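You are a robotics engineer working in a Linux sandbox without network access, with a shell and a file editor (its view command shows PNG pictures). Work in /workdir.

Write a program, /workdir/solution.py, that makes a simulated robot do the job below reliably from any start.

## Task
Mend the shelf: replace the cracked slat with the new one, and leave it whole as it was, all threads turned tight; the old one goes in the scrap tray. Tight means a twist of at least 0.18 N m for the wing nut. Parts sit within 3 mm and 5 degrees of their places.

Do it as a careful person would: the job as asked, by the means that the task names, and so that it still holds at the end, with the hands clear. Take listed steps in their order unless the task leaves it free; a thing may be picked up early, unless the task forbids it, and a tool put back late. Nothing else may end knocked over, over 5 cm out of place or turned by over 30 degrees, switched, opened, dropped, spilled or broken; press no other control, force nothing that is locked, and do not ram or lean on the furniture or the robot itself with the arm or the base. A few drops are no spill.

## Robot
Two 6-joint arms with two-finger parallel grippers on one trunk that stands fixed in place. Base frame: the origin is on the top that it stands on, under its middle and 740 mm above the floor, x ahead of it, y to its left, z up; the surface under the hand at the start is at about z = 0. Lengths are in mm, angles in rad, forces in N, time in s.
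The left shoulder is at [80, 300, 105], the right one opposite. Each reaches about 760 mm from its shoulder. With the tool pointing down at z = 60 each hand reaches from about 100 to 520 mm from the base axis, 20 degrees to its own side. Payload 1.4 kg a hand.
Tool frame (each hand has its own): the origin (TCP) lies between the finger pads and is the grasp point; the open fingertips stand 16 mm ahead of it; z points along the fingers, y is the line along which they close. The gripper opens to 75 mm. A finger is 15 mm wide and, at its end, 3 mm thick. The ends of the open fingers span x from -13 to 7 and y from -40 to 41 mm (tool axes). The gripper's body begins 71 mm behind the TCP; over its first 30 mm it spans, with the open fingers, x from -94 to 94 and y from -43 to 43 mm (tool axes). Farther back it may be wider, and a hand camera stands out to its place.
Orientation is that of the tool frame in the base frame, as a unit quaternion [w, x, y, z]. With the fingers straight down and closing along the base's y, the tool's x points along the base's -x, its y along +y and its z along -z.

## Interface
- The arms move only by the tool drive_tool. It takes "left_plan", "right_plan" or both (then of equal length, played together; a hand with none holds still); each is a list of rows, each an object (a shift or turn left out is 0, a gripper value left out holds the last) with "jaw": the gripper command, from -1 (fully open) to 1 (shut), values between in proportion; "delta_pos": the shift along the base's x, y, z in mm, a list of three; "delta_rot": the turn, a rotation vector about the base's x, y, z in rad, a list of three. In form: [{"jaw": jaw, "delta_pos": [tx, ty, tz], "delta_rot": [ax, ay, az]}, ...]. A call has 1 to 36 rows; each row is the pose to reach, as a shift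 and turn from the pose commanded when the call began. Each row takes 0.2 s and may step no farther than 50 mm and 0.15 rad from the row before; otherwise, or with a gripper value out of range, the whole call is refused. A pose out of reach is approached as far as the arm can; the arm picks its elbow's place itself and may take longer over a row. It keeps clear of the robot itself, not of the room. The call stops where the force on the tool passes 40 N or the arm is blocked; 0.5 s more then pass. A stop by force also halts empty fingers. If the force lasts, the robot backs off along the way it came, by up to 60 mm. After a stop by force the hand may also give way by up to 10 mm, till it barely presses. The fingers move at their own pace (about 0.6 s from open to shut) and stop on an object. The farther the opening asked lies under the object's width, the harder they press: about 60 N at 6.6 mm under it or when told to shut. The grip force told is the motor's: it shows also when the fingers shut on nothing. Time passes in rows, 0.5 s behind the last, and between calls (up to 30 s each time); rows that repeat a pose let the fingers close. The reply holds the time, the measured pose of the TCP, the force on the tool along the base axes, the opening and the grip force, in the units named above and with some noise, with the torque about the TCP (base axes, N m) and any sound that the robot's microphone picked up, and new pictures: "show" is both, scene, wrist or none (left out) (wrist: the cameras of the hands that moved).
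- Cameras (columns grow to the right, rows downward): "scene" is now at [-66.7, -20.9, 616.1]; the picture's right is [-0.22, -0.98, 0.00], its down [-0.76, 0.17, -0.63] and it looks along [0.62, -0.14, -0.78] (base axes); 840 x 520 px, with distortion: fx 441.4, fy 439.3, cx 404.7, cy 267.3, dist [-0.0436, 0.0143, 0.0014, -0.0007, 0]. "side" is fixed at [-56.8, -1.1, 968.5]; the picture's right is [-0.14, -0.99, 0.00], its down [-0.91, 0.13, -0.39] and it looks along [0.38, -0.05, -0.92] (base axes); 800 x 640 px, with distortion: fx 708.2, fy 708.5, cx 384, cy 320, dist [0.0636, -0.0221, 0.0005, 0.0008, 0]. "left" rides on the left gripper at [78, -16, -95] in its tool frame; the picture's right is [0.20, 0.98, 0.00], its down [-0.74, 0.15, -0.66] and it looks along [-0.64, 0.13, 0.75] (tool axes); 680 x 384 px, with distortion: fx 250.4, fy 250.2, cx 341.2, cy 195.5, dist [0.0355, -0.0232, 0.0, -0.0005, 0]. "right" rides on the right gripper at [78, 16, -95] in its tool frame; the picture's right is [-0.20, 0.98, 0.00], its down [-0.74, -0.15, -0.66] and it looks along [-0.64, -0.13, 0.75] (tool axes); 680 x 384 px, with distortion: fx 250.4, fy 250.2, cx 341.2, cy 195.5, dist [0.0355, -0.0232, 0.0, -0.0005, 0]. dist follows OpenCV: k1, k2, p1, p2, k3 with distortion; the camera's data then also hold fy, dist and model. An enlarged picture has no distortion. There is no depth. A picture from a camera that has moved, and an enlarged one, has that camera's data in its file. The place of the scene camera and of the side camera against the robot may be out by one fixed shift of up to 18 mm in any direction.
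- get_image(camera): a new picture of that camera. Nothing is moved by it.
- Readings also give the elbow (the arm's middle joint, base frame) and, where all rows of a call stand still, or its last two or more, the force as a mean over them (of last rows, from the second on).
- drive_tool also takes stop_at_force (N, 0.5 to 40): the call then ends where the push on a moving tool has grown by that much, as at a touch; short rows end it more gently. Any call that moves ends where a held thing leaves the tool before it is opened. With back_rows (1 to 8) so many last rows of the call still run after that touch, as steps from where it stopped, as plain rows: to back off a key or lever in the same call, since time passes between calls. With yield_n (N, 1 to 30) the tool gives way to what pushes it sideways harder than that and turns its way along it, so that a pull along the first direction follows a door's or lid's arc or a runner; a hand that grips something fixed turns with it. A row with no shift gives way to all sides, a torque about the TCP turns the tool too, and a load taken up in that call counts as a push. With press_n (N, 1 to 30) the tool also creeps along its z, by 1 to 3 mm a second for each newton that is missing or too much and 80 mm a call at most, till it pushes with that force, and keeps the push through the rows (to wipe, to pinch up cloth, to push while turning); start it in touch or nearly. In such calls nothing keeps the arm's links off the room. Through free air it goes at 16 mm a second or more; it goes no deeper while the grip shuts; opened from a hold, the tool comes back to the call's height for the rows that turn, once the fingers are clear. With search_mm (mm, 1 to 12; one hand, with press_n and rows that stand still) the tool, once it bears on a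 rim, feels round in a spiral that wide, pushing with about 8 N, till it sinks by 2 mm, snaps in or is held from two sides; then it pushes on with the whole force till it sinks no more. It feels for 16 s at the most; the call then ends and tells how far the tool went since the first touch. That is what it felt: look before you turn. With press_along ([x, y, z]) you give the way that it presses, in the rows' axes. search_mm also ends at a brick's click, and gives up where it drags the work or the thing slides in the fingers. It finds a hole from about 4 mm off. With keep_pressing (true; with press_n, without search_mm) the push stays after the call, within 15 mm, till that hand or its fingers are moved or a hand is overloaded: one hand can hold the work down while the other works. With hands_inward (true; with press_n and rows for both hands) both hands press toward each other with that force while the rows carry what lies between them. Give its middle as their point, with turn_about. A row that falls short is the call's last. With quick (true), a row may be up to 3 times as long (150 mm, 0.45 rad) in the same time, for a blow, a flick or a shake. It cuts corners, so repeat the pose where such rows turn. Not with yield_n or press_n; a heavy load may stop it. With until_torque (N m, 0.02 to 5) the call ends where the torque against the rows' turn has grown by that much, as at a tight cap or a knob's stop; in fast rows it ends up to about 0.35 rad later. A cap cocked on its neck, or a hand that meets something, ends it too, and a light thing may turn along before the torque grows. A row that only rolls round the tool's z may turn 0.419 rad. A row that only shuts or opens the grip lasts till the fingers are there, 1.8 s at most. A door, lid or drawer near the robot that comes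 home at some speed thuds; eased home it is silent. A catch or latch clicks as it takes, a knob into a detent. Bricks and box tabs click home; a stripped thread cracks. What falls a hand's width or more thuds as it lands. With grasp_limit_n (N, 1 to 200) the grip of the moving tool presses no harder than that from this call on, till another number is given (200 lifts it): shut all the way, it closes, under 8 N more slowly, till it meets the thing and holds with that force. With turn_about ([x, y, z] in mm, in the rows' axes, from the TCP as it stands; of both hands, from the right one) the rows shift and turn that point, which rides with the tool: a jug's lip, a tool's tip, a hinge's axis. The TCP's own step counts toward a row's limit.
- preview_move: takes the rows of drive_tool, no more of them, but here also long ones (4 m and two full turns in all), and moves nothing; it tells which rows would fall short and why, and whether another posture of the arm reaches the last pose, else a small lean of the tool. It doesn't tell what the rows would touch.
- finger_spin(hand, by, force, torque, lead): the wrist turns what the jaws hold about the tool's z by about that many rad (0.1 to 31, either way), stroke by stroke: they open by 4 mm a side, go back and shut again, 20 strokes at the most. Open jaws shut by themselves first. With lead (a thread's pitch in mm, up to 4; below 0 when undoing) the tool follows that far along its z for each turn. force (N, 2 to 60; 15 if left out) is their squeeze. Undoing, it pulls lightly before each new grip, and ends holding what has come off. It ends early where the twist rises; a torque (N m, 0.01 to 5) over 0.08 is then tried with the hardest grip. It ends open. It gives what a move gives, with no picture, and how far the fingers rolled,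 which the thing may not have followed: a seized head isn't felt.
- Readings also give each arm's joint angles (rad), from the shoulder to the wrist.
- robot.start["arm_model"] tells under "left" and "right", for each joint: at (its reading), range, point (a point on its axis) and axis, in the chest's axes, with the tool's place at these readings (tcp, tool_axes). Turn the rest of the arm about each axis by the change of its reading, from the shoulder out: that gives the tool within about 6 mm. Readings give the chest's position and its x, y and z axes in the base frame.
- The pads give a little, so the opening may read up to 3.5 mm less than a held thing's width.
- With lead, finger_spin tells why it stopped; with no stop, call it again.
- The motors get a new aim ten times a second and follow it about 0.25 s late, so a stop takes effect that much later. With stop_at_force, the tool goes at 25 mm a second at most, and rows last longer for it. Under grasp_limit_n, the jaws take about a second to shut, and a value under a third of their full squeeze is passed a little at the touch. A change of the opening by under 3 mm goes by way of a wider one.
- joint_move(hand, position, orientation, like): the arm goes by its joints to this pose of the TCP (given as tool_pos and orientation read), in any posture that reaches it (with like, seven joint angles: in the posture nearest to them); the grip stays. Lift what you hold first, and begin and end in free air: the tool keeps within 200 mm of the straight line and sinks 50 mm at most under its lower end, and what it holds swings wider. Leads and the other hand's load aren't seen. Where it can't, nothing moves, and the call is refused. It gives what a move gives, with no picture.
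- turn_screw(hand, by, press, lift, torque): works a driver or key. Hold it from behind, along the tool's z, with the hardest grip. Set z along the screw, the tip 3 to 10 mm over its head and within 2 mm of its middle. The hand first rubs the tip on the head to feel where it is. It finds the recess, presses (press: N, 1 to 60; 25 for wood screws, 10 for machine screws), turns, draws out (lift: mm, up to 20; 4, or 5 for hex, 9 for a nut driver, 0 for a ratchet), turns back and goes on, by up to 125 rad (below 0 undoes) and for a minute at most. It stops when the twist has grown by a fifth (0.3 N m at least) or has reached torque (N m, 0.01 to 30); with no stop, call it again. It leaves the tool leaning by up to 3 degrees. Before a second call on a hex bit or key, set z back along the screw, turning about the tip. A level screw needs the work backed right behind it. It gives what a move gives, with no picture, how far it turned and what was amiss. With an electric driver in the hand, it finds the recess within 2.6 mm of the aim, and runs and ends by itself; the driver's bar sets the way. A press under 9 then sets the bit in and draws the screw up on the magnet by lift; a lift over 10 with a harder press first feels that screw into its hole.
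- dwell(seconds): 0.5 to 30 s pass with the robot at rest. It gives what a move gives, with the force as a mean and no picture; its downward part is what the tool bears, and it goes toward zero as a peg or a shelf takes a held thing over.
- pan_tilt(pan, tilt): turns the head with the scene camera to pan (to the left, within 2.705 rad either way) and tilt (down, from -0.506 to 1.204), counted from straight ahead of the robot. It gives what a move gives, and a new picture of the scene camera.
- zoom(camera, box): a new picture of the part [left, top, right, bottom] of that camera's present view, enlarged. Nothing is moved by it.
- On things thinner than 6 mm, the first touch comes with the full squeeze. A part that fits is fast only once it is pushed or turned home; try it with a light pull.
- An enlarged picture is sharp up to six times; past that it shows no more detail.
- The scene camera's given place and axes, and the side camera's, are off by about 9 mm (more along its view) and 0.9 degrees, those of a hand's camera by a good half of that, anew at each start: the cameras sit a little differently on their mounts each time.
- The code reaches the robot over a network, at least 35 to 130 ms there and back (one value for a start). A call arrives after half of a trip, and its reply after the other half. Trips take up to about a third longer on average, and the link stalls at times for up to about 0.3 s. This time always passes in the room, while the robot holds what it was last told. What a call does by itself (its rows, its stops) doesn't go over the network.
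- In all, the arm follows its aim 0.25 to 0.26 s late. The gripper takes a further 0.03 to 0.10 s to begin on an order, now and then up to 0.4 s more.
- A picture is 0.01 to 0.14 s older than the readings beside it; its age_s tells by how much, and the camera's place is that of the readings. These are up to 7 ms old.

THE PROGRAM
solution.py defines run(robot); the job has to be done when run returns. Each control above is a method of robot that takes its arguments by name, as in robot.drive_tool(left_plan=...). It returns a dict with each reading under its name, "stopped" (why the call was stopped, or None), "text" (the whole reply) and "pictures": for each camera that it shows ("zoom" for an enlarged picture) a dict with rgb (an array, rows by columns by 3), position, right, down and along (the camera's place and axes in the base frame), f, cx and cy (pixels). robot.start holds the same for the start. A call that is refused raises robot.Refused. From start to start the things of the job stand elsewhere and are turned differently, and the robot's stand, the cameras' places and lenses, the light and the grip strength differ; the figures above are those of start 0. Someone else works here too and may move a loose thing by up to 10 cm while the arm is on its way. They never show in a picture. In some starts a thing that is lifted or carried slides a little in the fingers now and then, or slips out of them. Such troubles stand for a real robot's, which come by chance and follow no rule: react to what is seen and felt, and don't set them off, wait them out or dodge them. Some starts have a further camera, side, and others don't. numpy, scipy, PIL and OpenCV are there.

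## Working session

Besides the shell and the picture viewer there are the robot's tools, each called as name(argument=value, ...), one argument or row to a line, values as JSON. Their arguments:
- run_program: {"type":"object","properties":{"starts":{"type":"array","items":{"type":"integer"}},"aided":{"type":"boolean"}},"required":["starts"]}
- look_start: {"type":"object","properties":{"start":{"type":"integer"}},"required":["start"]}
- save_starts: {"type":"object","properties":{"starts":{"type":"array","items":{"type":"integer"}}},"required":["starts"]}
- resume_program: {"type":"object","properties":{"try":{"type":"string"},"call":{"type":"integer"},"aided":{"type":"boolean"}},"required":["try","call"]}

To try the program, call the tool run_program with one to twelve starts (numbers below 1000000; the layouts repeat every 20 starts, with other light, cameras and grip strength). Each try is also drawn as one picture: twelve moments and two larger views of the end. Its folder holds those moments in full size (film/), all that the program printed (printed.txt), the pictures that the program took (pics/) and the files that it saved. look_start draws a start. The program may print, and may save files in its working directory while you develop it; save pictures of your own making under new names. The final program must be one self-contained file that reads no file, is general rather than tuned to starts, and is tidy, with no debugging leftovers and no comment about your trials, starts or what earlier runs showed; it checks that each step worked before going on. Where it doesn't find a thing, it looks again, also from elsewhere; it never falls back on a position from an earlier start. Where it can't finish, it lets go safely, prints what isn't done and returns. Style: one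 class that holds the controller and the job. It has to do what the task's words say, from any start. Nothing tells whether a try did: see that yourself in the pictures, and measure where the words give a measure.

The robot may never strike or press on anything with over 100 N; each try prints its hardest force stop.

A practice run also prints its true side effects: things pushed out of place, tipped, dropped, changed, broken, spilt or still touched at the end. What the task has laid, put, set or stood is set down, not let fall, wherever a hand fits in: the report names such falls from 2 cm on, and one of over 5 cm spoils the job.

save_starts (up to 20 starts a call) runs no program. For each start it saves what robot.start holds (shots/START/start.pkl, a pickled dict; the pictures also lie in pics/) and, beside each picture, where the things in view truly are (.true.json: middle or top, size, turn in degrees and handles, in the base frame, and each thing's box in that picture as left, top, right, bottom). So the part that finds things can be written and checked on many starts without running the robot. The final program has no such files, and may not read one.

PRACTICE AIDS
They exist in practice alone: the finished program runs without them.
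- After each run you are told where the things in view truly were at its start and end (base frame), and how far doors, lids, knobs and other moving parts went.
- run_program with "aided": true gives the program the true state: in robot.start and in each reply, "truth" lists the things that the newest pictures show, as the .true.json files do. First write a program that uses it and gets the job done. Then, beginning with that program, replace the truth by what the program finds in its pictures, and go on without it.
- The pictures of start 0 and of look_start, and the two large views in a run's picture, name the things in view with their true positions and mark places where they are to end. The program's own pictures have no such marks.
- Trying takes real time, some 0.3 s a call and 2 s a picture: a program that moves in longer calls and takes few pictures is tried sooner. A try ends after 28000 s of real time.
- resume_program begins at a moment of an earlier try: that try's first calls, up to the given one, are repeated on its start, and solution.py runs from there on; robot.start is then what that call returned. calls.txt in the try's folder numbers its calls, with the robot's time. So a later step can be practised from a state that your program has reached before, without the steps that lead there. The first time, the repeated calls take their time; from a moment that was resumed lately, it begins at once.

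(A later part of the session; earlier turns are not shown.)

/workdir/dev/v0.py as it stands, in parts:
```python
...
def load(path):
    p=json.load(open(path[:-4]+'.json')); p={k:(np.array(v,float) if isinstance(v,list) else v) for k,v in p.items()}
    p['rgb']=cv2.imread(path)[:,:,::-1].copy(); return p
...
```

View /workdir/dev/t.png

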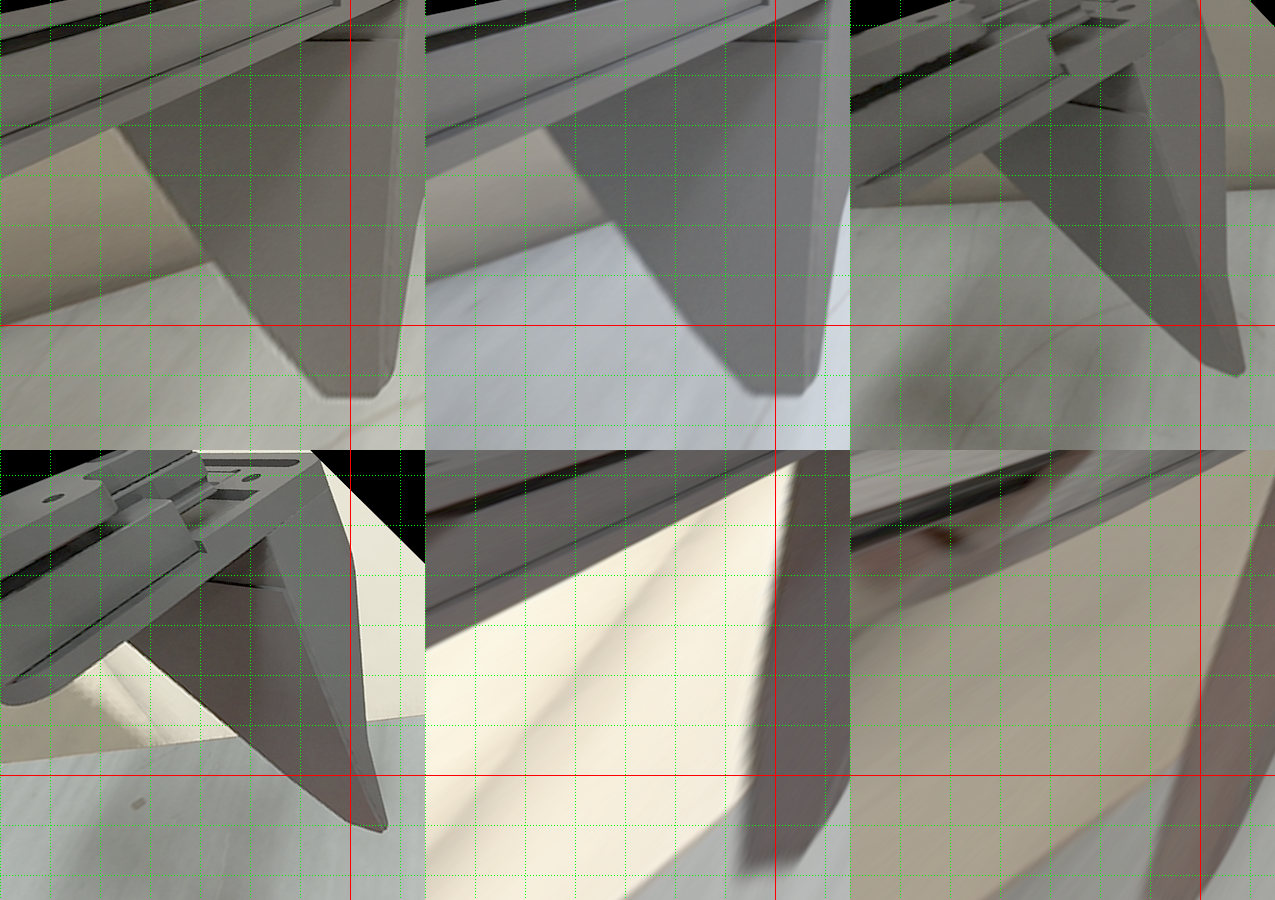

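```bash
cd /workdir; mkdir -p src; cat > src/a_geom.py <<'E'
"""Replaces the cracked slat of a slatted shelf.

Lengths are in mm.  Poses are 4 x 4 matrices in the shelf's own frame: the origin is on the table
under its middle, x runs along the slats away from the robot, y along the battens to the left.
"""
from itertools import combinations, product
from types import SimpleNamespace

import cv2
import numpy as np
from numpy.linalg import inv, norm
from scipy.spatial import ConvexHull
from scipy.spatial.transform import Rotation


# ---------------------------------------------------------------- poses

def rot(vector):
    return Rotation.from_rotvec(vector).as_matrix()


def rotvec(matrix):
    return Rotation.from_matrix(matrix).as_rotvec()


def rot_z(angle):
    return rot([0, 0, angle])


def pose(position=(0, 0, 0), axes=np.eye(3)):
    matrix = np.eye(4)
    matrix[:3, :3], matrix[:3, 3] = axes, position
    return matrix


def apply(matrix, points):
    return np.asarray(points, float) @ matrix[:3, :3].T + matrix[:3, 3]


def nudged(matrix, step):
    """The pose shifted by step[:3] and turned about its own origin by step[3:]."""
    return pose(matrix[:3, 3] + step[:3], rot(step[3:]) @ matrix[:3, :3])


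def step_between(start, end):
    return np.r_[end[:3, 3] - start[:3, 3], rotvec(end[:3, :3] @ start[:3, :3].T)]


def raised(matrix, height):
    return pose((0, 0, height)) @ matrix


def yaw_of(matrix):
    return np.arctan2(matrix[1, 0] - matrix[0, 1], matrix[0, 0] + matrix[1, 1])


def tilt_of(matrix):
    return np.arccos(np.clip(matrix[2, 2], -1, 1))


def wrap(angle, period=2 * np.pi):
    return (angle + period / 2) % period - period / 2


def unit(vectors):
    return vectors / (norm(vectors, axis=-1, keepdims=True) + 1e-12)


def spread(shift, degrees, axes=np.eye(3)):
    """Covariance of a pose from its standard deviations along and about the given axes."""
    sigma = np.r_[np.broadcast_to(shift, 3), np.radians(np.broadcast_to(degrees, 3))]
    turn = np.kron(np.eye(2), axes)
    return turn @ np.diag(sigma ** 2) @ turn.T


# ---------------------------------------------------------------- shapes

def solid(corners, colour):
    """A convex solid: its face planes, and a point on every millimetre of its edges."""
    corners = np.array(corners, float)
    hull = ConvexHull(corners)
    planes = []
    for plane in hull.equations:
        if all(plane[:3] @ known[:3] < 1 - 1e-9 for known in planes):
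            planes.append(plane)
    planes = np.array(planes)
    on_face = np.abs(corners @ planes[:, :3].T + planes[:, 3]) < 1e-4
    points, tangents, faces, numbers = [], [], [], []
    for a, b in combinations(hull.vertices, 2):
        shared = np.flatnonzero(on_face[a] & on_face[b])
        if len(shared) >= 2:
            edge = corners[b] - corners[a]
            count = max(1, int(norm(edge)))
            points.append(corners[a] + np.outer((np.arange(count) + 0.5) / count, edge))
            tangents.append(np.tile(unit(edge), (count, 1)))
            faces.append(np.tile(shared[:2], (count, 1)))
            numbers.append(np.arange(count) - count // 2)
    faces = np.vstack(faces)
    return SimpleNamespace(
        planes=planes, points=np.vstack(points), tangents=np.vstack(tangents), faces=faces,
        numbers=np.concatenate(numbers), colour=np.array(colour, float),
        sharp=(planes[faces[:, 0], :3] * planes[faces[:, 1], :3]).sum(1) < 0.6,
        low=corners.min(0), high=corners.max(0))


def block(xs, ys, zs, colour):
    return solid(list(product(xs, ys, zs)), colour)


def drum(x, y, radius, zs, colour, sides=24):
    angles = np.arange(sides) * 2 * np.pi / sides
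    return solid([(x + radius * np.cos(a), y + radius * np.sin(a), z) for a in angles for z in zs], colour)


def body(shape, where, **facts):
    return SimpleNamespace(shape=shape, pose=where, **facts)


GREY, BLACK, STEEL, RED = (135, 138, 133), (42, 42, 42), (150, 148, 142), (175, 50, 42)
PINE, OLD_PINE, BEECH, WALNUT, OAK = (200, 155, 88), (128, 115, 90), (180, 120, 70), (112, 62, 44), (160, 118, 64)
SIDES = (-1, 1)

STUD_X, DOWEL_Y, SLAT_YS = 94.0, 138.0, (-99.0, -33.0, 33.0, 99.0)
POCKET_Z, RAIL_Z, BATTEN_Z, COLLAR_Z, STUD_Z = 20.0, 32.0, 46.0, 54.0, 63.0


def frame_shape():
    shape = []
    walls = np.r_[-160, np.add.outer(SLAT_YS, (-22.6, 22.6)).ravel(), 160].reshape(-1, 2)
    for s in SIDES:
        shape += [block((s * 80, s * 110), (-160, 160), (0, POCKET_Z), WALNUT),
                  block((s * 104, s * 110), (-160, 160), (POCKET_Z, RAIL_Z), WALNUT),
                  block((-80, 80), (s * 140, s * 160), (0, RAIL_Z), WALNUT),
                  block((s * 111, s * 129), (-70, 70), (0, 12), OAK),
                  block((-50, 50), (s * 161, s * 179), (0, 12), OAK),
                  drum(s * STUD_X, 0, 4, (RAIL_Z, STUD_Z), STEEL, 16)]
        shape += [block((s * 80, s * 104), ys, (POCKET_Z, RAIL_Z), WALNUT) for ys in walls]
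    return shape


def nut_shape():
    outline = [(7, 2), (14, 5), (20.5, 14), (20.5, 18), (18, 21), (14, 21), (7, 12)]
    wings = [solid([(x, s * y, z) for x in (-1.6, 1.6) for y, z in outline], STEEL) for s in SIDES]
    return [drum(0, 0, 8.3, (0, 12), STEEL), drum(0, 0, 4.8, (11, 12.05), BLACK, 16)] + wings


def finger_shape(side):
    """A finger whose pad lies in the tool's plane y = 0; sections are z, back, front and thickness."""
    rings = [[(x, side * y, z) for x in (back, front) for y in (0, thick)] for z, back, front, thick in FINGER_SECTIONS]
    return [solid(a + b, BLACK) for a, b in zip(rings, rings[1:])]


FINGER_SECTIONS = [(16, -6.5, 4.3, 2.6), (11.5, -10, 7, 3.5), (-5, -22.5, 7.4, 7), (-54, -60, 8.5, 25), (-71, -73, 8.5, 25)]
TABLE = [block((-900, 900), (-900, 900), (-10, 0), GREY)]
FRAME = frame_shape()
SLAT = [block((-103.5, 103.5), (-22, 22), (0, 12), PINE)]
OLD_SLAT = [block((-103.5, 103.5), (-22, 22), (0, 12), OLD_PINE)]
BATTEN = [block((-14, 14), (-152, 152), (0, 14), BEECH)] + [
    drum(0, y, radius, (13, 14.05), np.multiply(BEECH, 0.35), 16) for y, radius in ((-DOWEL_Y, 3.8), (0, 4.8), (DOWEL_Y, 3.8))]
COLLAR = [drum(0, 0, 12, (0, 8), BLACK, 32)]
NUT = nut_shape()
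FINGERS = {side: finger_shape(side) for side in SIDES}


def cast(eye, rays, bodies):
    """What each ray meets first: its distance, its shaded colour and the body's number."""
    depth, owner = np.full(len(rays), np.inf), np.full(len(rays), -1)
    colour = np.tile(np.array(GREY, float), (len(rays), 1))
    for number, thing in enumerate(bodies):
        origin, local = apply(inv(thing.pose), eye), rays @ thing.pose[:3, :3] + 1e-12
        for part in thing.shape:
            low, high = (part.low - origin) / local, (part.high - origin) / local
            enter = np.minimum(low, high).max(1)
            near = np.flatnonzero((enter <= np.maximum(low, high).min(1)) & (enter < depth))
            slope = local[near] @ part.planes[:, :3].T + 1e-15
            reach = -(part.planes[:, :3] @ origin + part.planes[:, 3]) / slope
            entries = np.where(slope < 0, reach, -np.inf)
            enter, face = entries.max(1), entries.argmax(1)
            met = (enter > 0) & (enter < np.where(slope > 0, reach, np.inf).min(1)) & (enter < depth[near])
            upward = part.planes[face[met], :3] @ thing.pose[2, :3]
            depth[near[met]], owner[near[met]] = enter[met], number
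            colour[near[met]] = np.outer(0.58 + 0.42 * np.maximum(upward, 0), part.colour)
    return depth, colour, owner


# ---------------------------------------------------------------- pictures

def view_of(picture):
    """A picture with its lens, and the camera's pose as the robot tells it."""
    left, _, right = np.linalg.svd(np.column_stack([picture[axis] for axis in ("right", "down", "along")]))
    rgb = np.asarray(picture["rgb"], np.float32)
    return SimpleNamespace(
        rgb=cv2.GaussianBlur(rgb, (0, 0), 0.8), pose=pose(picture["position"], left @ right),
        focal=np.array([picture["f"], picture.get("fy", picture["f"])]), dist=picture.get("dist"),
        centre=np.array([picture["cx"], picture["cy"]]), size=np.array(rgb.shape[1::-1]))


def project(view, points):
    local = (np.asarray(points, float) - view.pose[:3, 3]) @ view.pose[:3, :3]
    depth = np.maximum(local[..., 2], 1.0)
    x, y = local[..., 0] / depth, local[..., 1] / depth
    if view.dist is not None:
        k1, k2, p1, p2, k3 = view.dist
        r2 = np.minimum(x * x + y * y, 3.0)
        gain = 1 + r2 * (k1 + r2 * (k2 + r2 * k3)) + np.clip(2 * p1 * y + 2 * p2 * x, -0.1, 0.1)
        x, y = x * gain + p2 * r2, y * gain + p1 * r2
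    return np.stack([x, y], -1) * view.focal + view.centre


def rays_through(view, pixels):
    flat = (np.asarray(pixels, float).reshape(-1, 2) - view.centre) / view.focal
    if view.dist is not None and len(flat):
        flat = cv2.undistortPoints(flat[:, None], np.eye(3), np.asarray(view.dist, float))[:, 0]
    return unit(np.c_[flat, np.ones(len(flat))]) @ view.pose[:3, :3].T


def in_picture(view, pixels, margin=3):
    return ((pixels > margin) & (pixels < view.size - 1 - margin)).all(-1)


def sample(image, pixels):
    pixels = np.clip(pixels, -1e4, 1e4).astype(np.float32)
    return cv2.remap(image, pixels[..., 0], pixels[..., 1], cv2.INTER_LINEAR, borderMode=cv2.BORDER_REPLICATE)


def tint(rgb):
    """Warmth, redness and (weighted less) brightness, on a log scale so that the light cancels out."""
    r, g, b = np.moveaxis(np.log(np.asarray(rgb, np.float32) + 8), -1, 0)
    return np.stack([r - b, 1.5 * (r - g) - 0.5 * (r - b), 0.15 * (r + g + b)], -1)


def visible_edges(view, subjects, others, spacing=6.0):
    """Points on the subjects' edges that show in the view, with their tangents and expected contrast."""
    eye = view.pose[:3, 3]
    points, tangents, numbers = [], [], []
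    for thing in subjects:
        origin = apply(inv(thing.pose), eye)
        for part in thing.shape:
            facing = (part.planes[:, :3] @ origin + part.planes[:, 3] > 0)[part.faces].sum(1)
            shown = (facing == 1) | ((facing == 2) & part.sharp)
            points.append(apply(thing.pose, part.points[shown]))
            tangents.append(part.tangents[shown] @ thing.pose[:3, :3].T)
            numbers.append(part.numbers[shown])
    points, tangents, numbers = np.vstack(points), np.vstack(tangents), np.concatenate(numbers)
    pixels = project(view, points)
    along = project(view, points + tangents) - pixels
    stride = 2 ** np.clip(np.round(np.log2(spacing / (norm(along, axis=1) + 1e-6))), 0, 6).astype(int)
    keep = in_picture(view, pixels) & (numbers % stride == 0) & ((points - eye) @ view.pose[:3, 2] > 20)
    points, tangents, pixels = points[keep], tangents[keep], pixels[keep]
    across = unit(along[keep])[:, ::-1] * (-1, 1)
    rays = np.vstack([unit(points - eye), rays_through(view, pixels + 1.5 * across), rays_through(view, pixels - 1.5 * across)])
    depth, colour, _ = cast(eye, rays, subjects + others)
    _, ahead, behind = np.split(tint(colour), 3)
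    contrast = ahead - behind
    keep = (depth[:len(points)] > norm(points - eye, axis=1) - 0.7) & (norm(contrast, axis=1) > 0.12)
    return points[keep], tangents[keep], contrast[keep]


def match_edges(view, pixels, across, contrast, reach):
    """How far across each expected edge the picture has one of that kind, and whether it has any."""
    offsets = np.arange(-2 * reach - 6, 2 * reach + 7) / 2
    strip = sample(view.rgb, pixels[:, None] + offsets[:, None] * across[:, None])
    tints = tint(strip)
    change, offsets = tints[:, 2:] - tints[:, :-2], offsets[1:-1]
    likeness = np.maximum((unit(change) * unit(contrast)[:, None]).sum(2), 0)
    strength = norm(change, axis=2) * likeness ** 2
    slope = norm(strip[:, 2:] - strip[:, :-2], axis=2)
    peak = (slope >= np.roll(slope, 1, 1)) & (slope > np.roll(slope, -1, 1)) & (np.abs(offsets) <= reach)
    score = peak * np.sqrt(strength) * np.exp(-0.7 * (offsets / reach) ** 2)
    row, best = np.arange(len(pixels)), np.clip(score.argmax(1), 1, len(offsets) - 2)
    before, at, after = slope[row, best - 1], slope[row, best], slope[row, best + 1]
    fraction = np.clip(0.5 * (before - after) / (before - 2 * at + after - 1e-6), -0.5, 0.5)
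    return offsets[best] + 0.5 * fraction, peak[row, best] & (strength[row, best] > 0.025) & (at > 3)


def fit_edges(view, subjects, others, pivot, prior, start=np.zeros(6), reaches=(8, 5, 3, 2), spacing=6.0):
    """The rigid step about the pivot that lays the subjects' edges on those of the picture."""
    move = nudged(pose(pivot), start) @ pose(-pivot)
    points, tangents, contrast = visible_edges(view, [body(s.shape, move @ s.pose) for s in subjects], others, spacing)
    if len(points) < 8:
        return SimpleNamespace(step=np.zeros(6), information=np.zeros((6, 6)), share=0.0, count=0)
    arms, tangents = apply(inv(move), points) - pivot, tangents @ move[:3, :3]
    step, stiffness = start.copy(), inv(prior)
    for reach in reaches:
        points = pivot + step[:3] + arms @ rot(step[3:]).T
        pixels = project(view, points)
        across = unit(project(view, points + 0.1 * tangents @ rot(step[3:]).T) - pixels)[:, ::-1] * (-1, 1)
        offset, found = match_edges(view, pixels, across, contrast, reach)
        targets = pixels + offset[:, None] * across
        by_shift = np.stack([((project(view, points + 0.01 * e) - pixels) * across).sum(1) / 0.01 for e in np.eye(3)], 1)
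        slopes = np.c_[by_shift, np.cross(points - pivot - step[:3], by_shift)]
        for scale in reach * np.array([0.6, 0.4, 0.3, 0.25, 0.25]):
            miss = ((targets - project(view, pivot + step[:3] + arms @ rot(step[3:]).T)) * across).sum(1)
            weight = found / (1 + (miss / scale) ** 2) ** 1.5 / (2 * scale) ** 2
            information = (slopes * weight[:, None]).T @ slopes
            step = step + np.linalg.solve(information + stiffness, slopes.T @ (weight * miss) - stiffness @ step)
    agree = found & (np.abs(miss) < 0.5 * reaches[-1])
    return SimpleNamespace(step=step, information=information, share=agree.mean(), count=int(agree.sum()))


def search_colours(view, subjects, others, pivot, prior, tries=700):
    """Likely steps of the subjects within a wide prior, best first, by how well their colours match."""
    eye = view.pose[:3, 3]
    corners = np.vstack([apply(s.pose, list(product(*zip(p.low, p.high)))) for s in subjects for p in s.shape])
    outline = project(view, corners)
    low, high = outline.min(0), outline.max(0)
    low, high = np.clip([low - 0.2 * (high - low), high + 0.2 * (high - low)], 0, view.size - 1)
    chance = np.random.default_rng(0)
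    rays = rays_through(view, chance.uniform(low, high, (900, 2)))
    depth, colour, owner = cast(eye, rays, subjects + [o for o in others if o.shape is TABLE])
    own = (owner >= 0) & (owner < len(subjects))
    if own.sum() < 10:
        return [np.zeros(6)]
    nearest = (rays @ rays[own].T).argmax(1)
    arms = eye + rays * depth[own][nearest][:, None] - pivot
    keep = norm(arms - arms[own][nearest], axis=1) < 35
    arms, expected = arms[keep], tint(colour[keep])
    grid = np.stack(np.meshgrid(np.arange(0, view.size[0], 8), np.arange(0, view.size[1], 8)), -1)
    screens = [o for o in others if o.shape is not TABLE]
    clear = (cast(eye, rays_through(view, grid), screens)[2] < 0).reshape(grid.shape[:2]).astype(np.float32)
    root, tints = np.linalg.cholesky(prior), tint(view.rgb)
    best = np.zeros((1, 6))
    for width, blur in ((1.1, 6), (0.5, 4), (0.3, 3), (0.15, 2), (0.08, 2)):
        draws = best[chance.integers(len(best), size=tries)] + width * chance.normal(size=(tries, 6))
        draws[:len(best)] = best
        steps = draws @ root.T
        pixels = project(view, pivot + steps[:, None, :3] + arms @ rot(steps[:, 3:]).transpose(0, 2, 1))
        weight = (in_picture(view, pixels, 0) * sample(clear, pixels / 8))[..., None] + 1e-6
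        seen = sample(cv2.GaussianBlur(tints, (0, 0), blur), pixels)
        seen, model = (v - (v * weight).sum(1, keepdims=True) / weight.sum(1, keepdims=True) for v in (seen, expected[None]))
        match = (weight * seen * model).sum((1, 2)) / np.sqrt((weight * seen ** 2).sum((1, 2)) * (weight * model ** 2).sum((1, 2)) + 1e-9)
        best = draws[np.argsort(0.002 * (draws ** 2).sum(1) - match)[:20]]
    return list(best[:12:4] @ root.T)
E
cat > dev/u.py <<'E'
import sys,pickle,time,json,glob,os
sys.path.insert(0,'/workdir/src')
from a_geom import *
np.set_printoptions(suppress=True,precision=2,linewidth=170)
def toolpose(r,h):
    q=r[h+'_orientation'];return pose(r[h+'_tool_pos'],Rotation.from_quat([*q[1:],q[0]]).as_matrix())
def fingers(T,gap): return [body(FINGERS[s],T@pose((0,s*gap/2,0))) for s in SIDES]
def shelf():
    B=[body(FRAME,pose())]+[body(OLD_SLAT if y==-33 else SLAT,pose((0,y,20))) for y in SLAT_YS]
    for s in SIDES: B+=[body(BATTEN,pose((s*94,0,32))),body(COLLAR,pose((s*94,0,46))),body(NUT,pose((s*94,0,54)))]
    return B
TB=body(TABLE,pose())
def overlay(v,subj,others,sc=1,spacing=4,gamma=1):
    im=cv2.resize((255*(v.rgb[:,:,::-1]/255)**gamma).astype(np.uint8),None,fx=sc,fy=sc,interpolation=cv2.INTER_CUBIC)
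    P,_,_=visible_edges(v,subj,others,spacing)
    for u in (project(v,P)+.5)*sc-.5: cv2.circle(im,(int(round(u[0]*16)),int(round(u[1]*16))),10,(0,255,0),-1,cv2.LINE_AA,4)
    return im
def tile(ims,cols,w,out='/workdir/dev/t.png'):
    ims=[cv2.resize(i,(w,int(i.shape[0]*w/i.shape[1])),interpolation=cv2.INTER_AREA) for i in ims]
    H=max(i.shape[0] for i in ims);ims=[np.pad(i,((0,H-i.shape[0]),(0,0),(0,0))) for i in ims]
    while len(ims)%cols: ims.append(ims[0]*0)
    cv2.imwrite(out,np.vstack([np.hstack(ims[i:i+cols]) for i in range(0,len(ims),cols)]))
def loadpic(path):
    p=json.load(open(path[:-4]+'.json')); p={k:(np.array(v,float) if isinstance(v,list) else v) for k,v in p.items()}
    p['rgb']=cv2.imread(path)[:,:,::-1].copy(); return p
E
cat > dev/e5.py <<'E'
from u import *
FR={1:(328,3,0),6:(278,-47,0),12:(378,-47,0)}
out={};ims=[]
for s in (1,6,12):
    L=pickle.load(open(f'/workdir/runs/004_start{s}/log.pkl','rb'));W=pose(-np.array(FR[s],float));t=time.time()
    out[s]=[L[0][2]['arm_model']]
    for k,h,r in L:
        if k not in('pose','step'): continue
        v=view_of(r['pictures'][h]);v.pose=W@v.pose;T=W@toolpose(r,h);M=inv(T)@v.pose
        Tf=T@pose((7.5,0,-2));pv=T[:3,3];pr=spread(10,2.5)
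        oth=fingers(Tf,r[h+'_finger_gap'])+[TB]
        fs=[fit_edges(v,shelf(),oth[:2],pv,pr,st) for st in search_colours(v,shelf(),oth,pv,pr)]
        f=max(fs,key=lambda f:f.count);C=inv(nudged(pose(pv),f.step)@pose(-pv))
        v.pose=C@v.pose;T2=C@T;oth=fingers(C@Tf,r[h+'_finger_gap'])+[TB];pv=T2[:3,3]
        f=fit_edges(v,shelf(),oth,pv,pr,reaches=(5,3,2,2));C=inv(nudged(pose(pv),f.step)@pose(-pv));v.pose=C@v.pose;T2=C@T2
        out[s].append(dict(k=k,h=h,read=T,true=T2,M=M,q=r[h+'_joint angles'],F=r[h+'_ft_force'],tq=r[h+'_wrist_torque'],share=f.share,info=f.information,W=W))
        ims.append((f.share,overlay(v,shelf(),oth)))
    print(s,time.time()-t,np.array([o['share'] for o in out[s][1:]]))
pickle.dump(out,open('/workdir/dev/poses.pkl','wb'))
ims.sort(key=lambda a:a[0]);tile([i[1] for i in ims[:4]+ims[30:32]],3,600)
E
python3 dev/e5.py
```

```text
1 38.04593086242676 [0.6  0.64 0.61 0.67 0.63 0.64 0.55 0.58 0.67 0.7  0.64 0.62 0.64 0.72 0.7  0.64 0.63 0.73 0.66 0.6  0.69 0.66 0.66 0.67 0.65 0.66 0.66 0.66 0.65 0.64 0.67 0.68 0.66
 0.65 0.71 0.66 0.75 0.62 0.62 0.69 0.69 0.75 0.6  0.66 0.62 0.7  0.6  0.69 0.64 0.68 0.68 0.54 0.68 0.64 0.68 0.65 0.61 0.64 0.63 0.62 0.64 0.65 0.64 0.65 0.65 0.65
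 0.64 0.64 0.63 0.65 0.68 0.7 ]
6 35.456533908843994 [0.6  0.62 0.64 0.66 0.65 0.59 0.58 0.57 0.66 0.67 0.63 0.63 0.64 0.64 0.68 0.64 0.62 0.68 0.67 0.66 0.67 0.62 0.6  0.62 0.64 0.62 0.62 0.62 0.65 0.64 0.64 0.63 0.62
 0.63 0.68 0.65 0.73 0.64 0.59 0.63 0.67 0.73 0.67 0.62 0.57 0.67 0.63 0.62 0.65 0.6  0.63 0.59 0.63 0.65 0.61 0.62 0.6  0.61 0.62 0.61 0.61 0.61 0.61 0.61 0.6  0.61
 0.62 0.62 0.61 0.61 0.65 0.64]
12 36.17040681838989 [0.57 0.61 0.65 0.62 0.61 0.58 0.59 0.57 0.59 0.63 0.61 0.61 0.59 0.66 0.63 0.66 0.59 0.7  0.59 0.65 0.69 0.67 0.67 0.68 0.68 0.68 0.68 0.66 0.67 0.68 0.68 0.67 0.65
 0.67 0.68 0.63 0.68 0.6  0.59 0.63 0.63 0.7  0.54 0.58 0.54 0.68 0.63 0.58 0.58 0.6  0.59 0.55 0.63 0.58 0.63 0.6  0.59 0.62 0.61 0.62 0.62 0.61 0.61 0.61 0.62 0.63
 0.61 0.62 0.62 0.61 0.63 0.65]
```

View /workdir/dev/t.png

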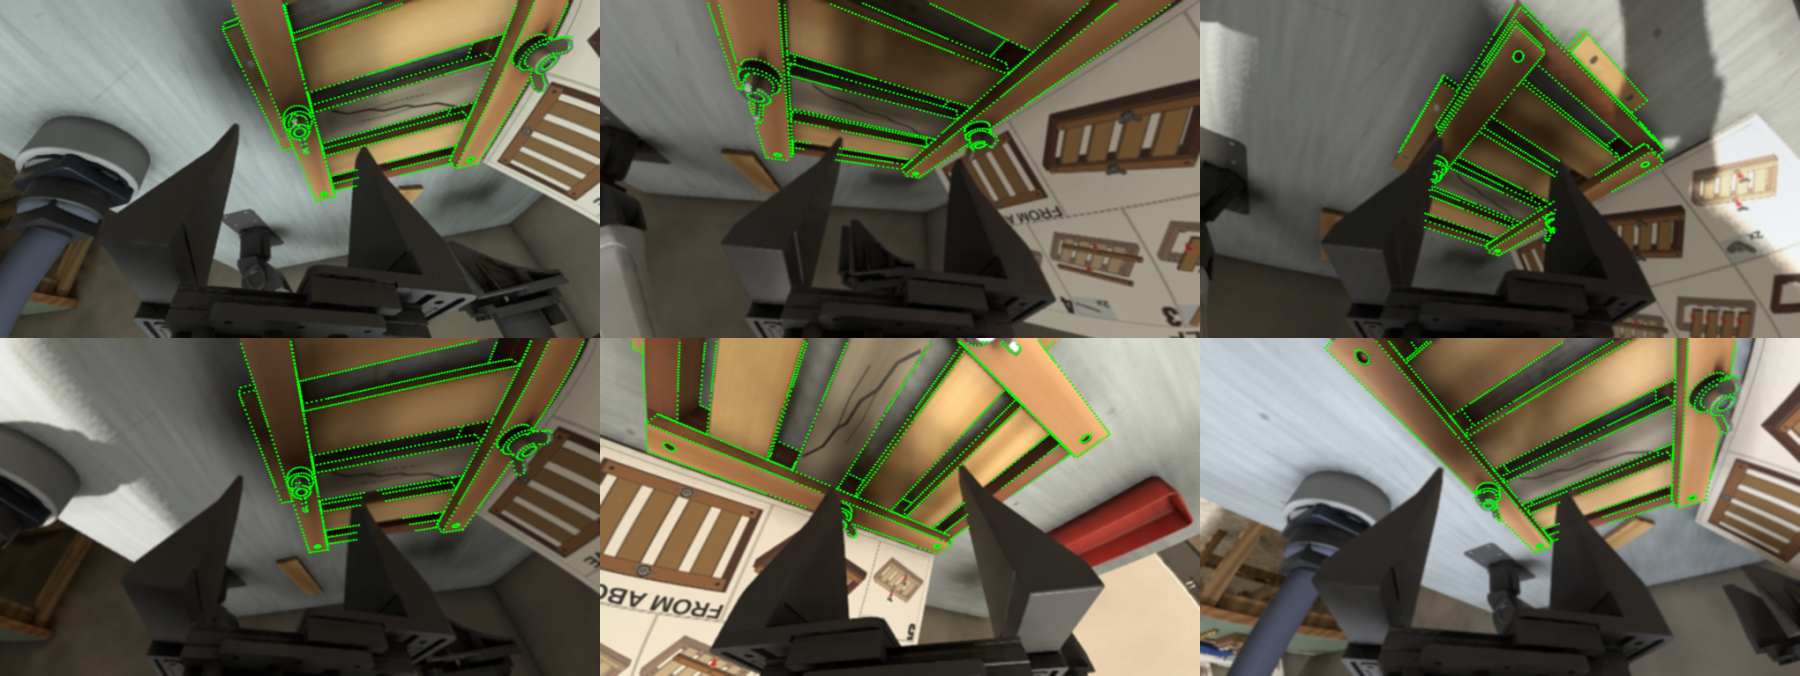

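```bash
cd /workdir; cat > dev/e6.py <<'E'
from u import *
D=pickle.load(open('/workdir/dev/poses.pkl','rb'))
IDX=[0,1,3,4,5,6]
def fk(m,q):
    T=pose((0,0,105));A=[];P=[]
    for i in IDX:
        a=unit(np.array(m['axis'][i]));p=np.array(m['point'][i]);A.append(T[:3,:3]@a);P.append(apply(T,p))
        T=T@pose(p,rot(a*(q[i]-m['at'][i])))@pose(-p)
    return T@pose(m['tcp'],np.array(m['tool_axes']).T),np.array(A),np.array(P)
for s in D:
  for h in('right','left'):
    m=D[s][0][h];R=[o for o in D[s][1:] if o['h']==h]
    Ms=np.array([o['M'][:3,3] for o in R]);
    X=[];Y=[];fe=[];qp=None;sg=np.zeros(6)
    for o in R:
        T,A,P=fk(m,o['q']);fe.append(step_between(o['W']@T,o['read']))
        J=np.r_[np.cross(A,T[:3,3]-P).T,A.T];Y.append(step_between(o['read'],o['true']))
        Rt=np.kron(np.eye(2),T[:3,:3])
        cm=[(P[1]+P[2])/2,(P[2]+P[3])/2,apply(T,(-40,0,-130))];ms=[1.5,1.0,1.4]
        g=np.array([sum(mm*np.cross(c-P[j],[0,0,-9.81e-3])@A[j] for c,mm in list(zip(cm,ms))[min(max(j-1,0),2):]) for j in range(6)])
        q=np.array(o['q'])[IDX]
        if qp is not None: sg=np.clip(sg+(q-qp)/.01,-1,1)
        qp=q
        tau=J.T@np.r_[np.array(o['F'])*1e-3,o['tq']]
        X.append(dict(off=J*.02,mount=Rt*[5,5,5,.01,.01,.01],base=np.eye(6)[:,:3]*1,grav=J*g*.01,back=J*sg*.005,tau=J*tau*.01,gain=J*(q-np.array(m['at'])[IDX])*.01))
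    Y=np.array(Y);sc=np.array([1,1,1,200,200,200])
    print(s,h,'M',Ms.mean(0),Ms.std(0),'fk',np.mean(fe,0)*sc,np.std(fe,0)*sc);print('   raw',Y.mean(0)*[1,1,1,57,57,57],Y.std(0)*[1,1,1,57,57,57])
    for use in (['off','mount','base'],['off','mount','base','grav'],['off','mount','base','grav','back'],['off','mount','base','grav','tau'],['off','mount','base','grav','gain']):
        A=np.vstack([np.hstack([x[k] for k in use])*sc[:,None] for x in X]);y=(Y*sc).ravel()
        th=np.linalg.solve(A.T@A/.25+np.eye(A.shape[1]),A.T@y/.25);r=(y-A@th).reshape(-1,6)/sc*[1,1,1,57,57,57]
        print('   ',use[-1],r.std(0),th[-6:] if len(use)>4 else th)
E
python3 dev/e6.py
```

```text
1 right M [ 78.07  17.06 -95.37] [0.58 0.34 0.16] fk [ 0.07 -0.12  0.15  0.06 -0.09 -0.03] [0.25 0.23 0.25 0.23 0.23 0.23]
   raw [ 6.02 -5.05 -2.4  -2.66  0.94  1.93] [1.86 1.09 0.72 0.35 0.4  0.15]
    base [0.78 0.63 0.61 0.13 0.13 0.14] [ 0.15  0.15  0.73  1.46  0.69 -1.28 -0.72  0.49 -0.21 -0.63  0.01 -0.68 10.43  0.92  0.5 ]
    grav [0.77 0.62 0.6  0.12 0.13 0.14] [ 0.18  0.37  0.59  1.52  0.7  -1.26 -0.71  0.49 -0.04 -0.63  0.01 -0.67 10.37  0.5   0.85  0.   -0.04 -0.02  0.67  0.22  0.13]
    back [0.48 0.45 0.59 0.11 0.14 0.1 ] [-0.59  0.04  0.11  0.12 -0.21  0.02]
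    tau [0.68 0.59 0.6  0.11 0.15 0.13] [ 0.28 -0.03 -0.02 -0.04  0.95 -0.15]
    gain [0.8  0.57 0.59 0.12 0.13 0.16] [-0.77 -0.4   0.24  0.44 -0.24  0.03]
1 left M [ 76.91 -15.73 -94.16] [0.63 1.27 0.19] fk [-0.04  0.02  0.05  0.    0.02 -0.05] [0.23 0.22 0.26 0.23 0.22 0.2 ]
   raw [-3.8  -3.99  5.46 -1.21 -0.88 -1.79] [2.47 3.29 0.63 0.15 0.29 0.14]
    base [0.7  0.64 0.74 0.12 0.12 0.14] [ 0.03 -0.64  0.42 -1.08 -0.29 -1.22 -0.75  0.31 -0.81  0.1  -0.05  0.58 -5.46  0.55 -1.18]
    grav [0.68 0.61 0.68 0.1  0.12 0.14] [ 0.07 -0.49 -1.63 -0.96 -0.3  -1.19 -0.7   0.32 -0.58  0.07  0.1   0.57 -5.58  1.17 -0.59  0.   -0.03  0.75 -0.2   2.39 -0.1 ]
    back [0.48 0.45 0.66 0.11 0.13 0.09] [-0.39  0.   -0.04 -0.01 -0.32 -0.2 ]
    tau [0.56 0.53 0.65 0.1  0.12 0.12] [ 0.49 -0.07  0.04 -0.06  0.91 -0.28]
    gain [0.68 0.6  0.68 0.1  0.11 0.15] [ 0.69 -0.28 -0.65 -0.37 -1.4  -0.07]
6 right M [ 77.82  15.25 -95.19] [0.62 0.28 0.17] fk [ 0.02 -0.06 -0.04 -0.07  0.04 -0.1 ] [0.22 0.2  0.25 0.21 0.24 0.23]
   raw [-7.56  8.64 -2.62  0.64  0.48 -3.29] [5.42 1.94 1.67 0.35 0.31 0.2 ]
    base [0.69 0.49 0.87 0.16 0.15 0.16] [ 0.27  0.32  0.38 -1.27 -0.41  2.59 -1.49  0.5  -0.17  0.06  0.99  1.25 -6.28 -3.67 -0.19]
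    grav [0.7  0.48 0.86 0.16 0.13 0.16] [ 0.26  0.24  1.18 -1.29 -0.4   2.58 -1.47  0.5  -0.19  0.05  1.04  1.25 -6.19 -3.45 -0.35  0.    0.01 -0.31  0.01  0.95  0.16]
    back [0.56 0.41 0.83 0.15 0.13 0.11] [-0.44 -0.01 -0.11 -0.11 -0.13 -0.09]
    tau [0.55 0.44 0.8  0.15 0.13 0.12] [ 0.75 -0.42  0.25 -0.22  0.24 -0.24]
    gain [0.67 0.49 0.87 0.16 0.13 0.17] [ 0.51  0.29  0.04 -0.89 -0.43 -0.15]
6 left M [ 78.74 -16.5  -94.92] [0.57 1.17 0.19] fk [ 0.02 -0.01 -0.03  0.02  0.02  0.05] [0.23 0.23 0.19 0.24 0.17 0.19]
   raw [-3.34 -3.05  3.09 -0.08 -0.53 -2.1 ] [1.01 0.68 1.01 0.13 0.22 0.14]
    base [0.81 0.46 1.08 0.13 0.12 0.15] [ 0.15 -0.08  0.38 -0.55 -0.03 -1.39  0.02 -0.13 -1.13 -0.03  0.19  0.71 -2.65 -2.78 -1.18]
    grav [0.79 0.42 1.01 0.13 0.13 0.15] [ 0.2   0.6  -1.05 -0.58 -0.04 -1.36  0.07 -0.12 -1.16 -0.09  0.27  0.69 -2.89 -1.51 -0.78  0.   -0.13  0.49 -0.23  1.15  0.08]
    back [0.52 0.3  0.98 0.13 0.13 0.09] [-0.47  0.03 -0.04  0.05 -0.17 -0.17]
    tau [0.64 0.36 0.99 0.13 0.14 0.12] [ 0.42  0.1  -0.04  0.06  0.45 -0.11]
    gain [0.78 0.43 1.01 0.13 0.13 0.14] [-0.26 -0.45 -0.37  0.54 -0.68  0.02]
12 right M [ 76.27  15.21 -93.64] [0.38 0.36 0.16] fk [ 0.02  0.   -0.04  0.02  0.04  0.01] [0.2  0.25 0.22 0.23 0.21 0.22]
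   raw [ -9.9  -13.58   5.09  -1.56   2.06   0.6 ] [5.18 6.64 1.48 0.5  0.38 0.16]
    base [0.55 0.53 0.53 0.14 0.13 0.14] [-0.19  0.23  0.41  1.2  -0.53 -0.52  2.61  0.74 -1.78  0.21  1.05 -0.32  5.28 -1.11  1.22]
    grav [0.54 0.52 0.53 0.13 0.12 0.14] [-0.18  0.11  0.11  1.29 -0.53 -0.51  2.62  0.74 -1.54  0.2   1.11 -0.32  5.39 -1.06  1.54  0.    0.02  0.09  0.55  0.82  0.14]
    back [0.44 0.38 0.53 0.13 0.11 0.11] [-0.38 -0.08 -0.01 -0.09 -0.17 -0.03]
    tau [0.53 0.5  0.51 0.14 0.11 0.14] [ 0.03 -0.06 -0.02  0.01  0.38 -0.26]
    gain [0.56 0.5  0.53 0.13 0.12 0.14] [-0.2   0.    0.49 -0.08 -0.42 -0.01]
12 left M [ 78.63 -16.6  -94.96] [0.48 1.06 0.19] fk [0.02 0.1  0.01 0.03 0.06 0.  ] [0.21 0.18 0.38 0.28 0.22 0.2 ]
   raw [-4.38  6.42  3.59 -0.36  1.94  1.06] [4.87 4.06 2.28 0.77 0.33 0.43]
    base [0.79 0.64 0.88 0.12 0.14 0.18] [-0.44  0.06  0.18  0.07 -1.5   0.73  1.49 -0.12 -1.6   0.79  1.36 -0.35 -0.89  0.39 -0.93]
    grav [0.77 0.62 0.86 0.1  0.13 0.17] [-0.4   0.77 -0.39  0.15 -1.5   0.76  1.54 -0.12 -1.41  0.75  1.48 -0.37 -1.19  1.35 -0.59  0.   -0.15  0.1   0.43  1.88 -0.19]
    back [0.53 0.42 0.81 0.13 0.1  0.12] [-0.47 -0.11 -0.03 -0.13 -0.32  0.03]
    tau [0.73 0.55 0.82 0.11 0.12 0.17] [ 0.28  0.12 -0.05  0.02  0.57 -0.24]
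    gain [0.77 0.62 0.86 0.1  0.12 0.17] [-0.17 -0.11 -0.29 -0.35 -1.31  0.05]
```

```bash
cd /workdir; python3 - <<'E'
s=open('dev/e6.py').read()
s=s.replace("    for o in R:\n        T,A,P","    M0=R[0]['M'].copy()\n    for o in R:\n        o['true']=o['true']@o['M']@inv(M0)\n        T,A,P")
s=s.replace("base=np.eye(6)[:,:3]*1,","base=np.eye(6)[:,:3]*5,brot=np.r_[np.cross(np.eye(3),T[:3,3]-P[0]).T,np.eye(3)]*.005,link=np.r_[np.array([P[2]-P[1],P[3]-P[2],P[5]-P[3]]).T,np.zeros((3,3))]*.005,")
s=s.replace("['off','mount','base','grav','gain'])","['off','mount','base','grav','back','gain'],['off','mount','base','grav','back','brot','link'])")
s=s.replace("print(s,h,'M',Ms.mean(0),Ms.std(0),'fk',np.mean(fe,0)*sc,np.std(fe,0)*sc)","print(s,h,np.degrees(np.std([step_between(M0,o['M'])[3:] for o in R],0)),np.median([np.sqrt(np.diag(inv(o['info']))) for o in R],0)*[1,1,1,57,57,57])")
open('dev/e6.py','w').write(s)
E
python3 dev/e6.py | grep -v raw
```

```text
1 right [0.06 0.04 0.04] [0.13 0.17 0.21 0.06 0.08 0.05]
    base [0.75 0.56 0.58 0.12 0.15 0.16] [ 0.37  0.02  0.62  1.66  0.67 -1.15 -0.91  0.33 -0.25 -0.59  0.   -0.61  2.22  0.14 -0.28]
    grav [0.75 0.54 0.57 0.12 0.15 0.16] [ 0.38 -0.02  0.97  1.64  0.68 -1.15 -0.91  0.34  0.02 -0.59  0.01 -0.6   2.22  0.13 -0.07  0.    0.   -0.15  0.89  0.22  0.15]
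    back [0.44 0.29 0.56 0.11 0.15 0.12] [-0.55  0.    0.03  0.01 -0.2  -0.01]
    tau [0.66 0.48 0.57 0.11 0.16 0.14] [ 0.3  -0.03 -0.02 -0.01  0.9  -0.11]
    gain [0.44 0.29 0.56 0.11 0.14 0.11] [ 0.34 -0.17 -0.4  -0.02 -0.17  0.01]
    link [0.44 0.26 0.3  0.07 0.12 0.11] [ 0.86 -2.67  0.06 -0.73  0.27  0.02]
1 left [0.07 0.05 0.04] [0.24 0.22 0.26 0.08 0.1  0.06]
    base [0.69 0.61 0.74 0.12 0.13 0.14] [-0.03 -0.52 -0.17 -0.56 -0.26 -1.27 -0.84  0.6  -0.98  0.18  0.08  0.58 -1.08 -0.2  -0.76]
    grav [0.67 0.58 0.66 0.1  0.13 0.14] [ 0.02 -0.11 -1.81 -0.9  -0.27 -1.23 -0.77  0.61 -0.74  0.13  0.22  0.56 -1.18  0.04 -0.16  0.   -0.07  0.71 -0.18  2.29 -0.16]
    back [0.45 0.39 0.63 0.11 0.15 0.1 ] [-0.43  0.03 -0.04  0.02 -0.29 -0.17]
    tau [0.56 0.48 0.63 0.1  0.14 0.12] [ 0.52 -0.13  0.06 -0.06  0.99 -0.33]
    gain [0.44 0.39 0.64 0.1  0.14 0.09] [ 0.66 -0.57 -0.15 -0.12 -1.03  0.03]
    link [0.42 0.37 0.46 0.11 0.13 0.09] [ 0.27 -2.16  0.04 -0.53  0.95  0.23]
6 right [0.07 0.05 0.03] [0.13 0.18 0.23 0.06 0.08 0.05]
    base [0.66 0.47 0.82 0.17 0.14 0.16] [ 0.23  0.41  0.36 -1.45 -0.41  2.58 -1.3   0.64  0.    0.2   1.17  1.23 -1.2  -0.94  0.26]
    grav [0.67 0.47 0.82 0.17 0.14 0.16] [ 0.23  0.42  0.73 -1.36 -0.4   2.58 -1.28  0.64 -0.09  0.19  1.21  1.23 -1.19 -0.92  0.07  0.   -0.01 -0.19 -0.2   0.78  0.12]
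    back [0.51 0.39 0.81 0.17 0.13 0.1 ] [-0.47 -0.07 -0.12 -0.14 -0.1  -0.06]
    tau [0.49 0.43 0.78 0.17 0.13 0.12] [ 0.72 -0.38  0.22 -0.19  0.44 -0.4 ]
    gain [0.48 0.41 0.8  0.17 0.13 0.1 ] [ 0.26 -0.04  0.47 -0.15 -0.1   0.02]
    link [0.44 0.35 0.4  0.1  0.12 0.1 ] [-0.53 -2.93  0.01 -0.12  0.54 -0.04]
6 left [0.06 0.06 0.04] [0.27 0.21 0.29 0.08 0.11 0.07]
    base [0.84 0.43 1.09 0.13 0.12 0.16] [ 0.04 -0.18 -0.13  0.11 -0.   -1.5   0.14 -0.49 -1.24  0.    0.34  0.79 -0.61 -0.44 -1.02]
    grav [0.8  0.4  1.02 0.13 0.12 0.16] [ 0.1   0.58 -1.28 -0.2  -0.01 -1.46  0.19 -0.48 -1.29 -0.05  0.4   0.77 -0.69 -0.12 -0.65  0.   -0.13  0.46 -0.38  0.77 -0.05]
    back [0.53 0.29 0.99 0.14 0.13 0.1 ] [-0.48  0.03 -0.04  0.04 -0.22 -0.16]
    tau [0.68 0.36 1.   0.14 0.13 0.14] [ 0.37  0.1  -0.05  0.05  0.43 -0.07]
    gain [0.51 0.3  0.99 0.14 0.13 0.1 ] [ 0.25 -0.53  0.18  0.5  -0.2   0.06]
    link [0.48 0.3  0.5  0.09 0.12 0.07] [ 0.33 -3.54  0.04 -0.55  1.28 -0.05]
12 right [0.08 0.08 0.05] [0.13 0.2  0.22 0.06 0.07 0.05]
    base [0.54 0.56 0.62 0.15 0.14 0.15] [-0.06  0.14  0.54  1.06 -0.44 -0.44  2.79  0.75 -1.79  0.31  1.47 -0.28  1.36 -0.31  0.31]
    grav [0.52 0.55 0.61 0.15 0.13 0.15] [-0.07 -0.19  0.12  1.08 -0.44 -0.45  2.78  0.75 -1.4   0.3   1.54 -0.29  1.4  -0.25  0.56  0.    0.05  0.19  0.71  0.89  0.22]
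    back [0.42 0.4  0.61 0.15 0.12 0.12] [-0.37 -0.11 -0.09 -0.12 -0.15 -0.09]
    tau [0.5  0.55 0.59 0.15 0.13 0.15] [ 0.02 -0.06 -0.02  0.03  0.27  0.05]
    gain [0.42 0.4  0.61 0.15 0.12 0.12] [ 0.44 -0.03  0.08 -0.12 -0.15 -0.01]
    link [0.41 0.39 0.52 0.1  0.12 0.12] [-0.05 -2.15 -0.03 -0.11  0.67 -0.15]
12 left [0.07 0.12 0.05] [0.2  0.19 0.26 0.08 0.09 0.05]
    base [0.78 0.66 1.05 0.13 0.14 0.19] [-0.48 -0.06 -0.31  0.61 -1.39  0.69  1.55 -0.4  -1.59  0.84  1.62 -0.31 -0.3   0.2  -0.94]
    grav [0.75 0.64 1.02 0.11 0.13 0.19] [-0.41  1.   -1.    0.36 -1.39  0.75  1.62 -0.4  -1.43  0.79  1.73 -0.34 -0.45  0.56 -0.46  0.   -0.18  0.21  0.2   1.46 -0.25]
    back [0.54 0.42 0.96 0.14 0.11 0.15] [-0.48 -0.12 -0.01 -0.16 -0.31  0.08]
    tau [0.72 0.57 0.98 0.12 0.12 0.18] [ 0.31  0.13 -0.06  0.02  0.45 -0.12]
    gain [0.54 0.42 0.95 0.13 0.11 0.14] [ 0.02 -0.28  0.23  0.18 -0.53  0.11]
    link [0.52 0.43 0.59 0.11 0.1  0.12] [ 0.59 -3.24  0.14 -0.82  0.89 -0.46]
```

```bash
cd /workdir
cat > dev/e7.py <<'E'
from u import *
ims=[]
for s,x in ((1,[11.87,-2.49,13.97,.52,-.33]),(6,[12.92,-1.78,11.83,-.47,-.65])):
    L=pickle.load(open(f'/workdir/runs/004_start{s}/log.pkl','rb'));h='right'
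    J=[r for k,hh,r in L if k=='jaw' and hh==h];Z=[r['pictures']['zoom'] for k,hh,r in L if k=='fz' and hh==h]
    for j,z in list(zip(J,Z))[1:]:
        v=view_of(z);T=toolpose(j,h)@pose(x[:3],rot(np.radians([x[3],0,x[4]])))@pose([-4,0,-15.5])
        Y,Zz=np.meshgrid(np.arange(-45,45,.2),np.arange(-65,25,.2))
        im=sample(v.rgb[:,:,::-1],project(v,apply(T,np.stack([7-(Zz-11)*.023,Y,Zz],-1))));im=(255*(im/255)**.55).astype(np.uint8)
        im[25::50,::3]=(0,255,0);im[::3,25::50]=(0,255,0);im[325]=(0,0,255);im[:,225]=(0,0,255);ims.append(im)
tile(ims,4,450)
E
python3 dev/e7.py
```

```text
(no output)
```

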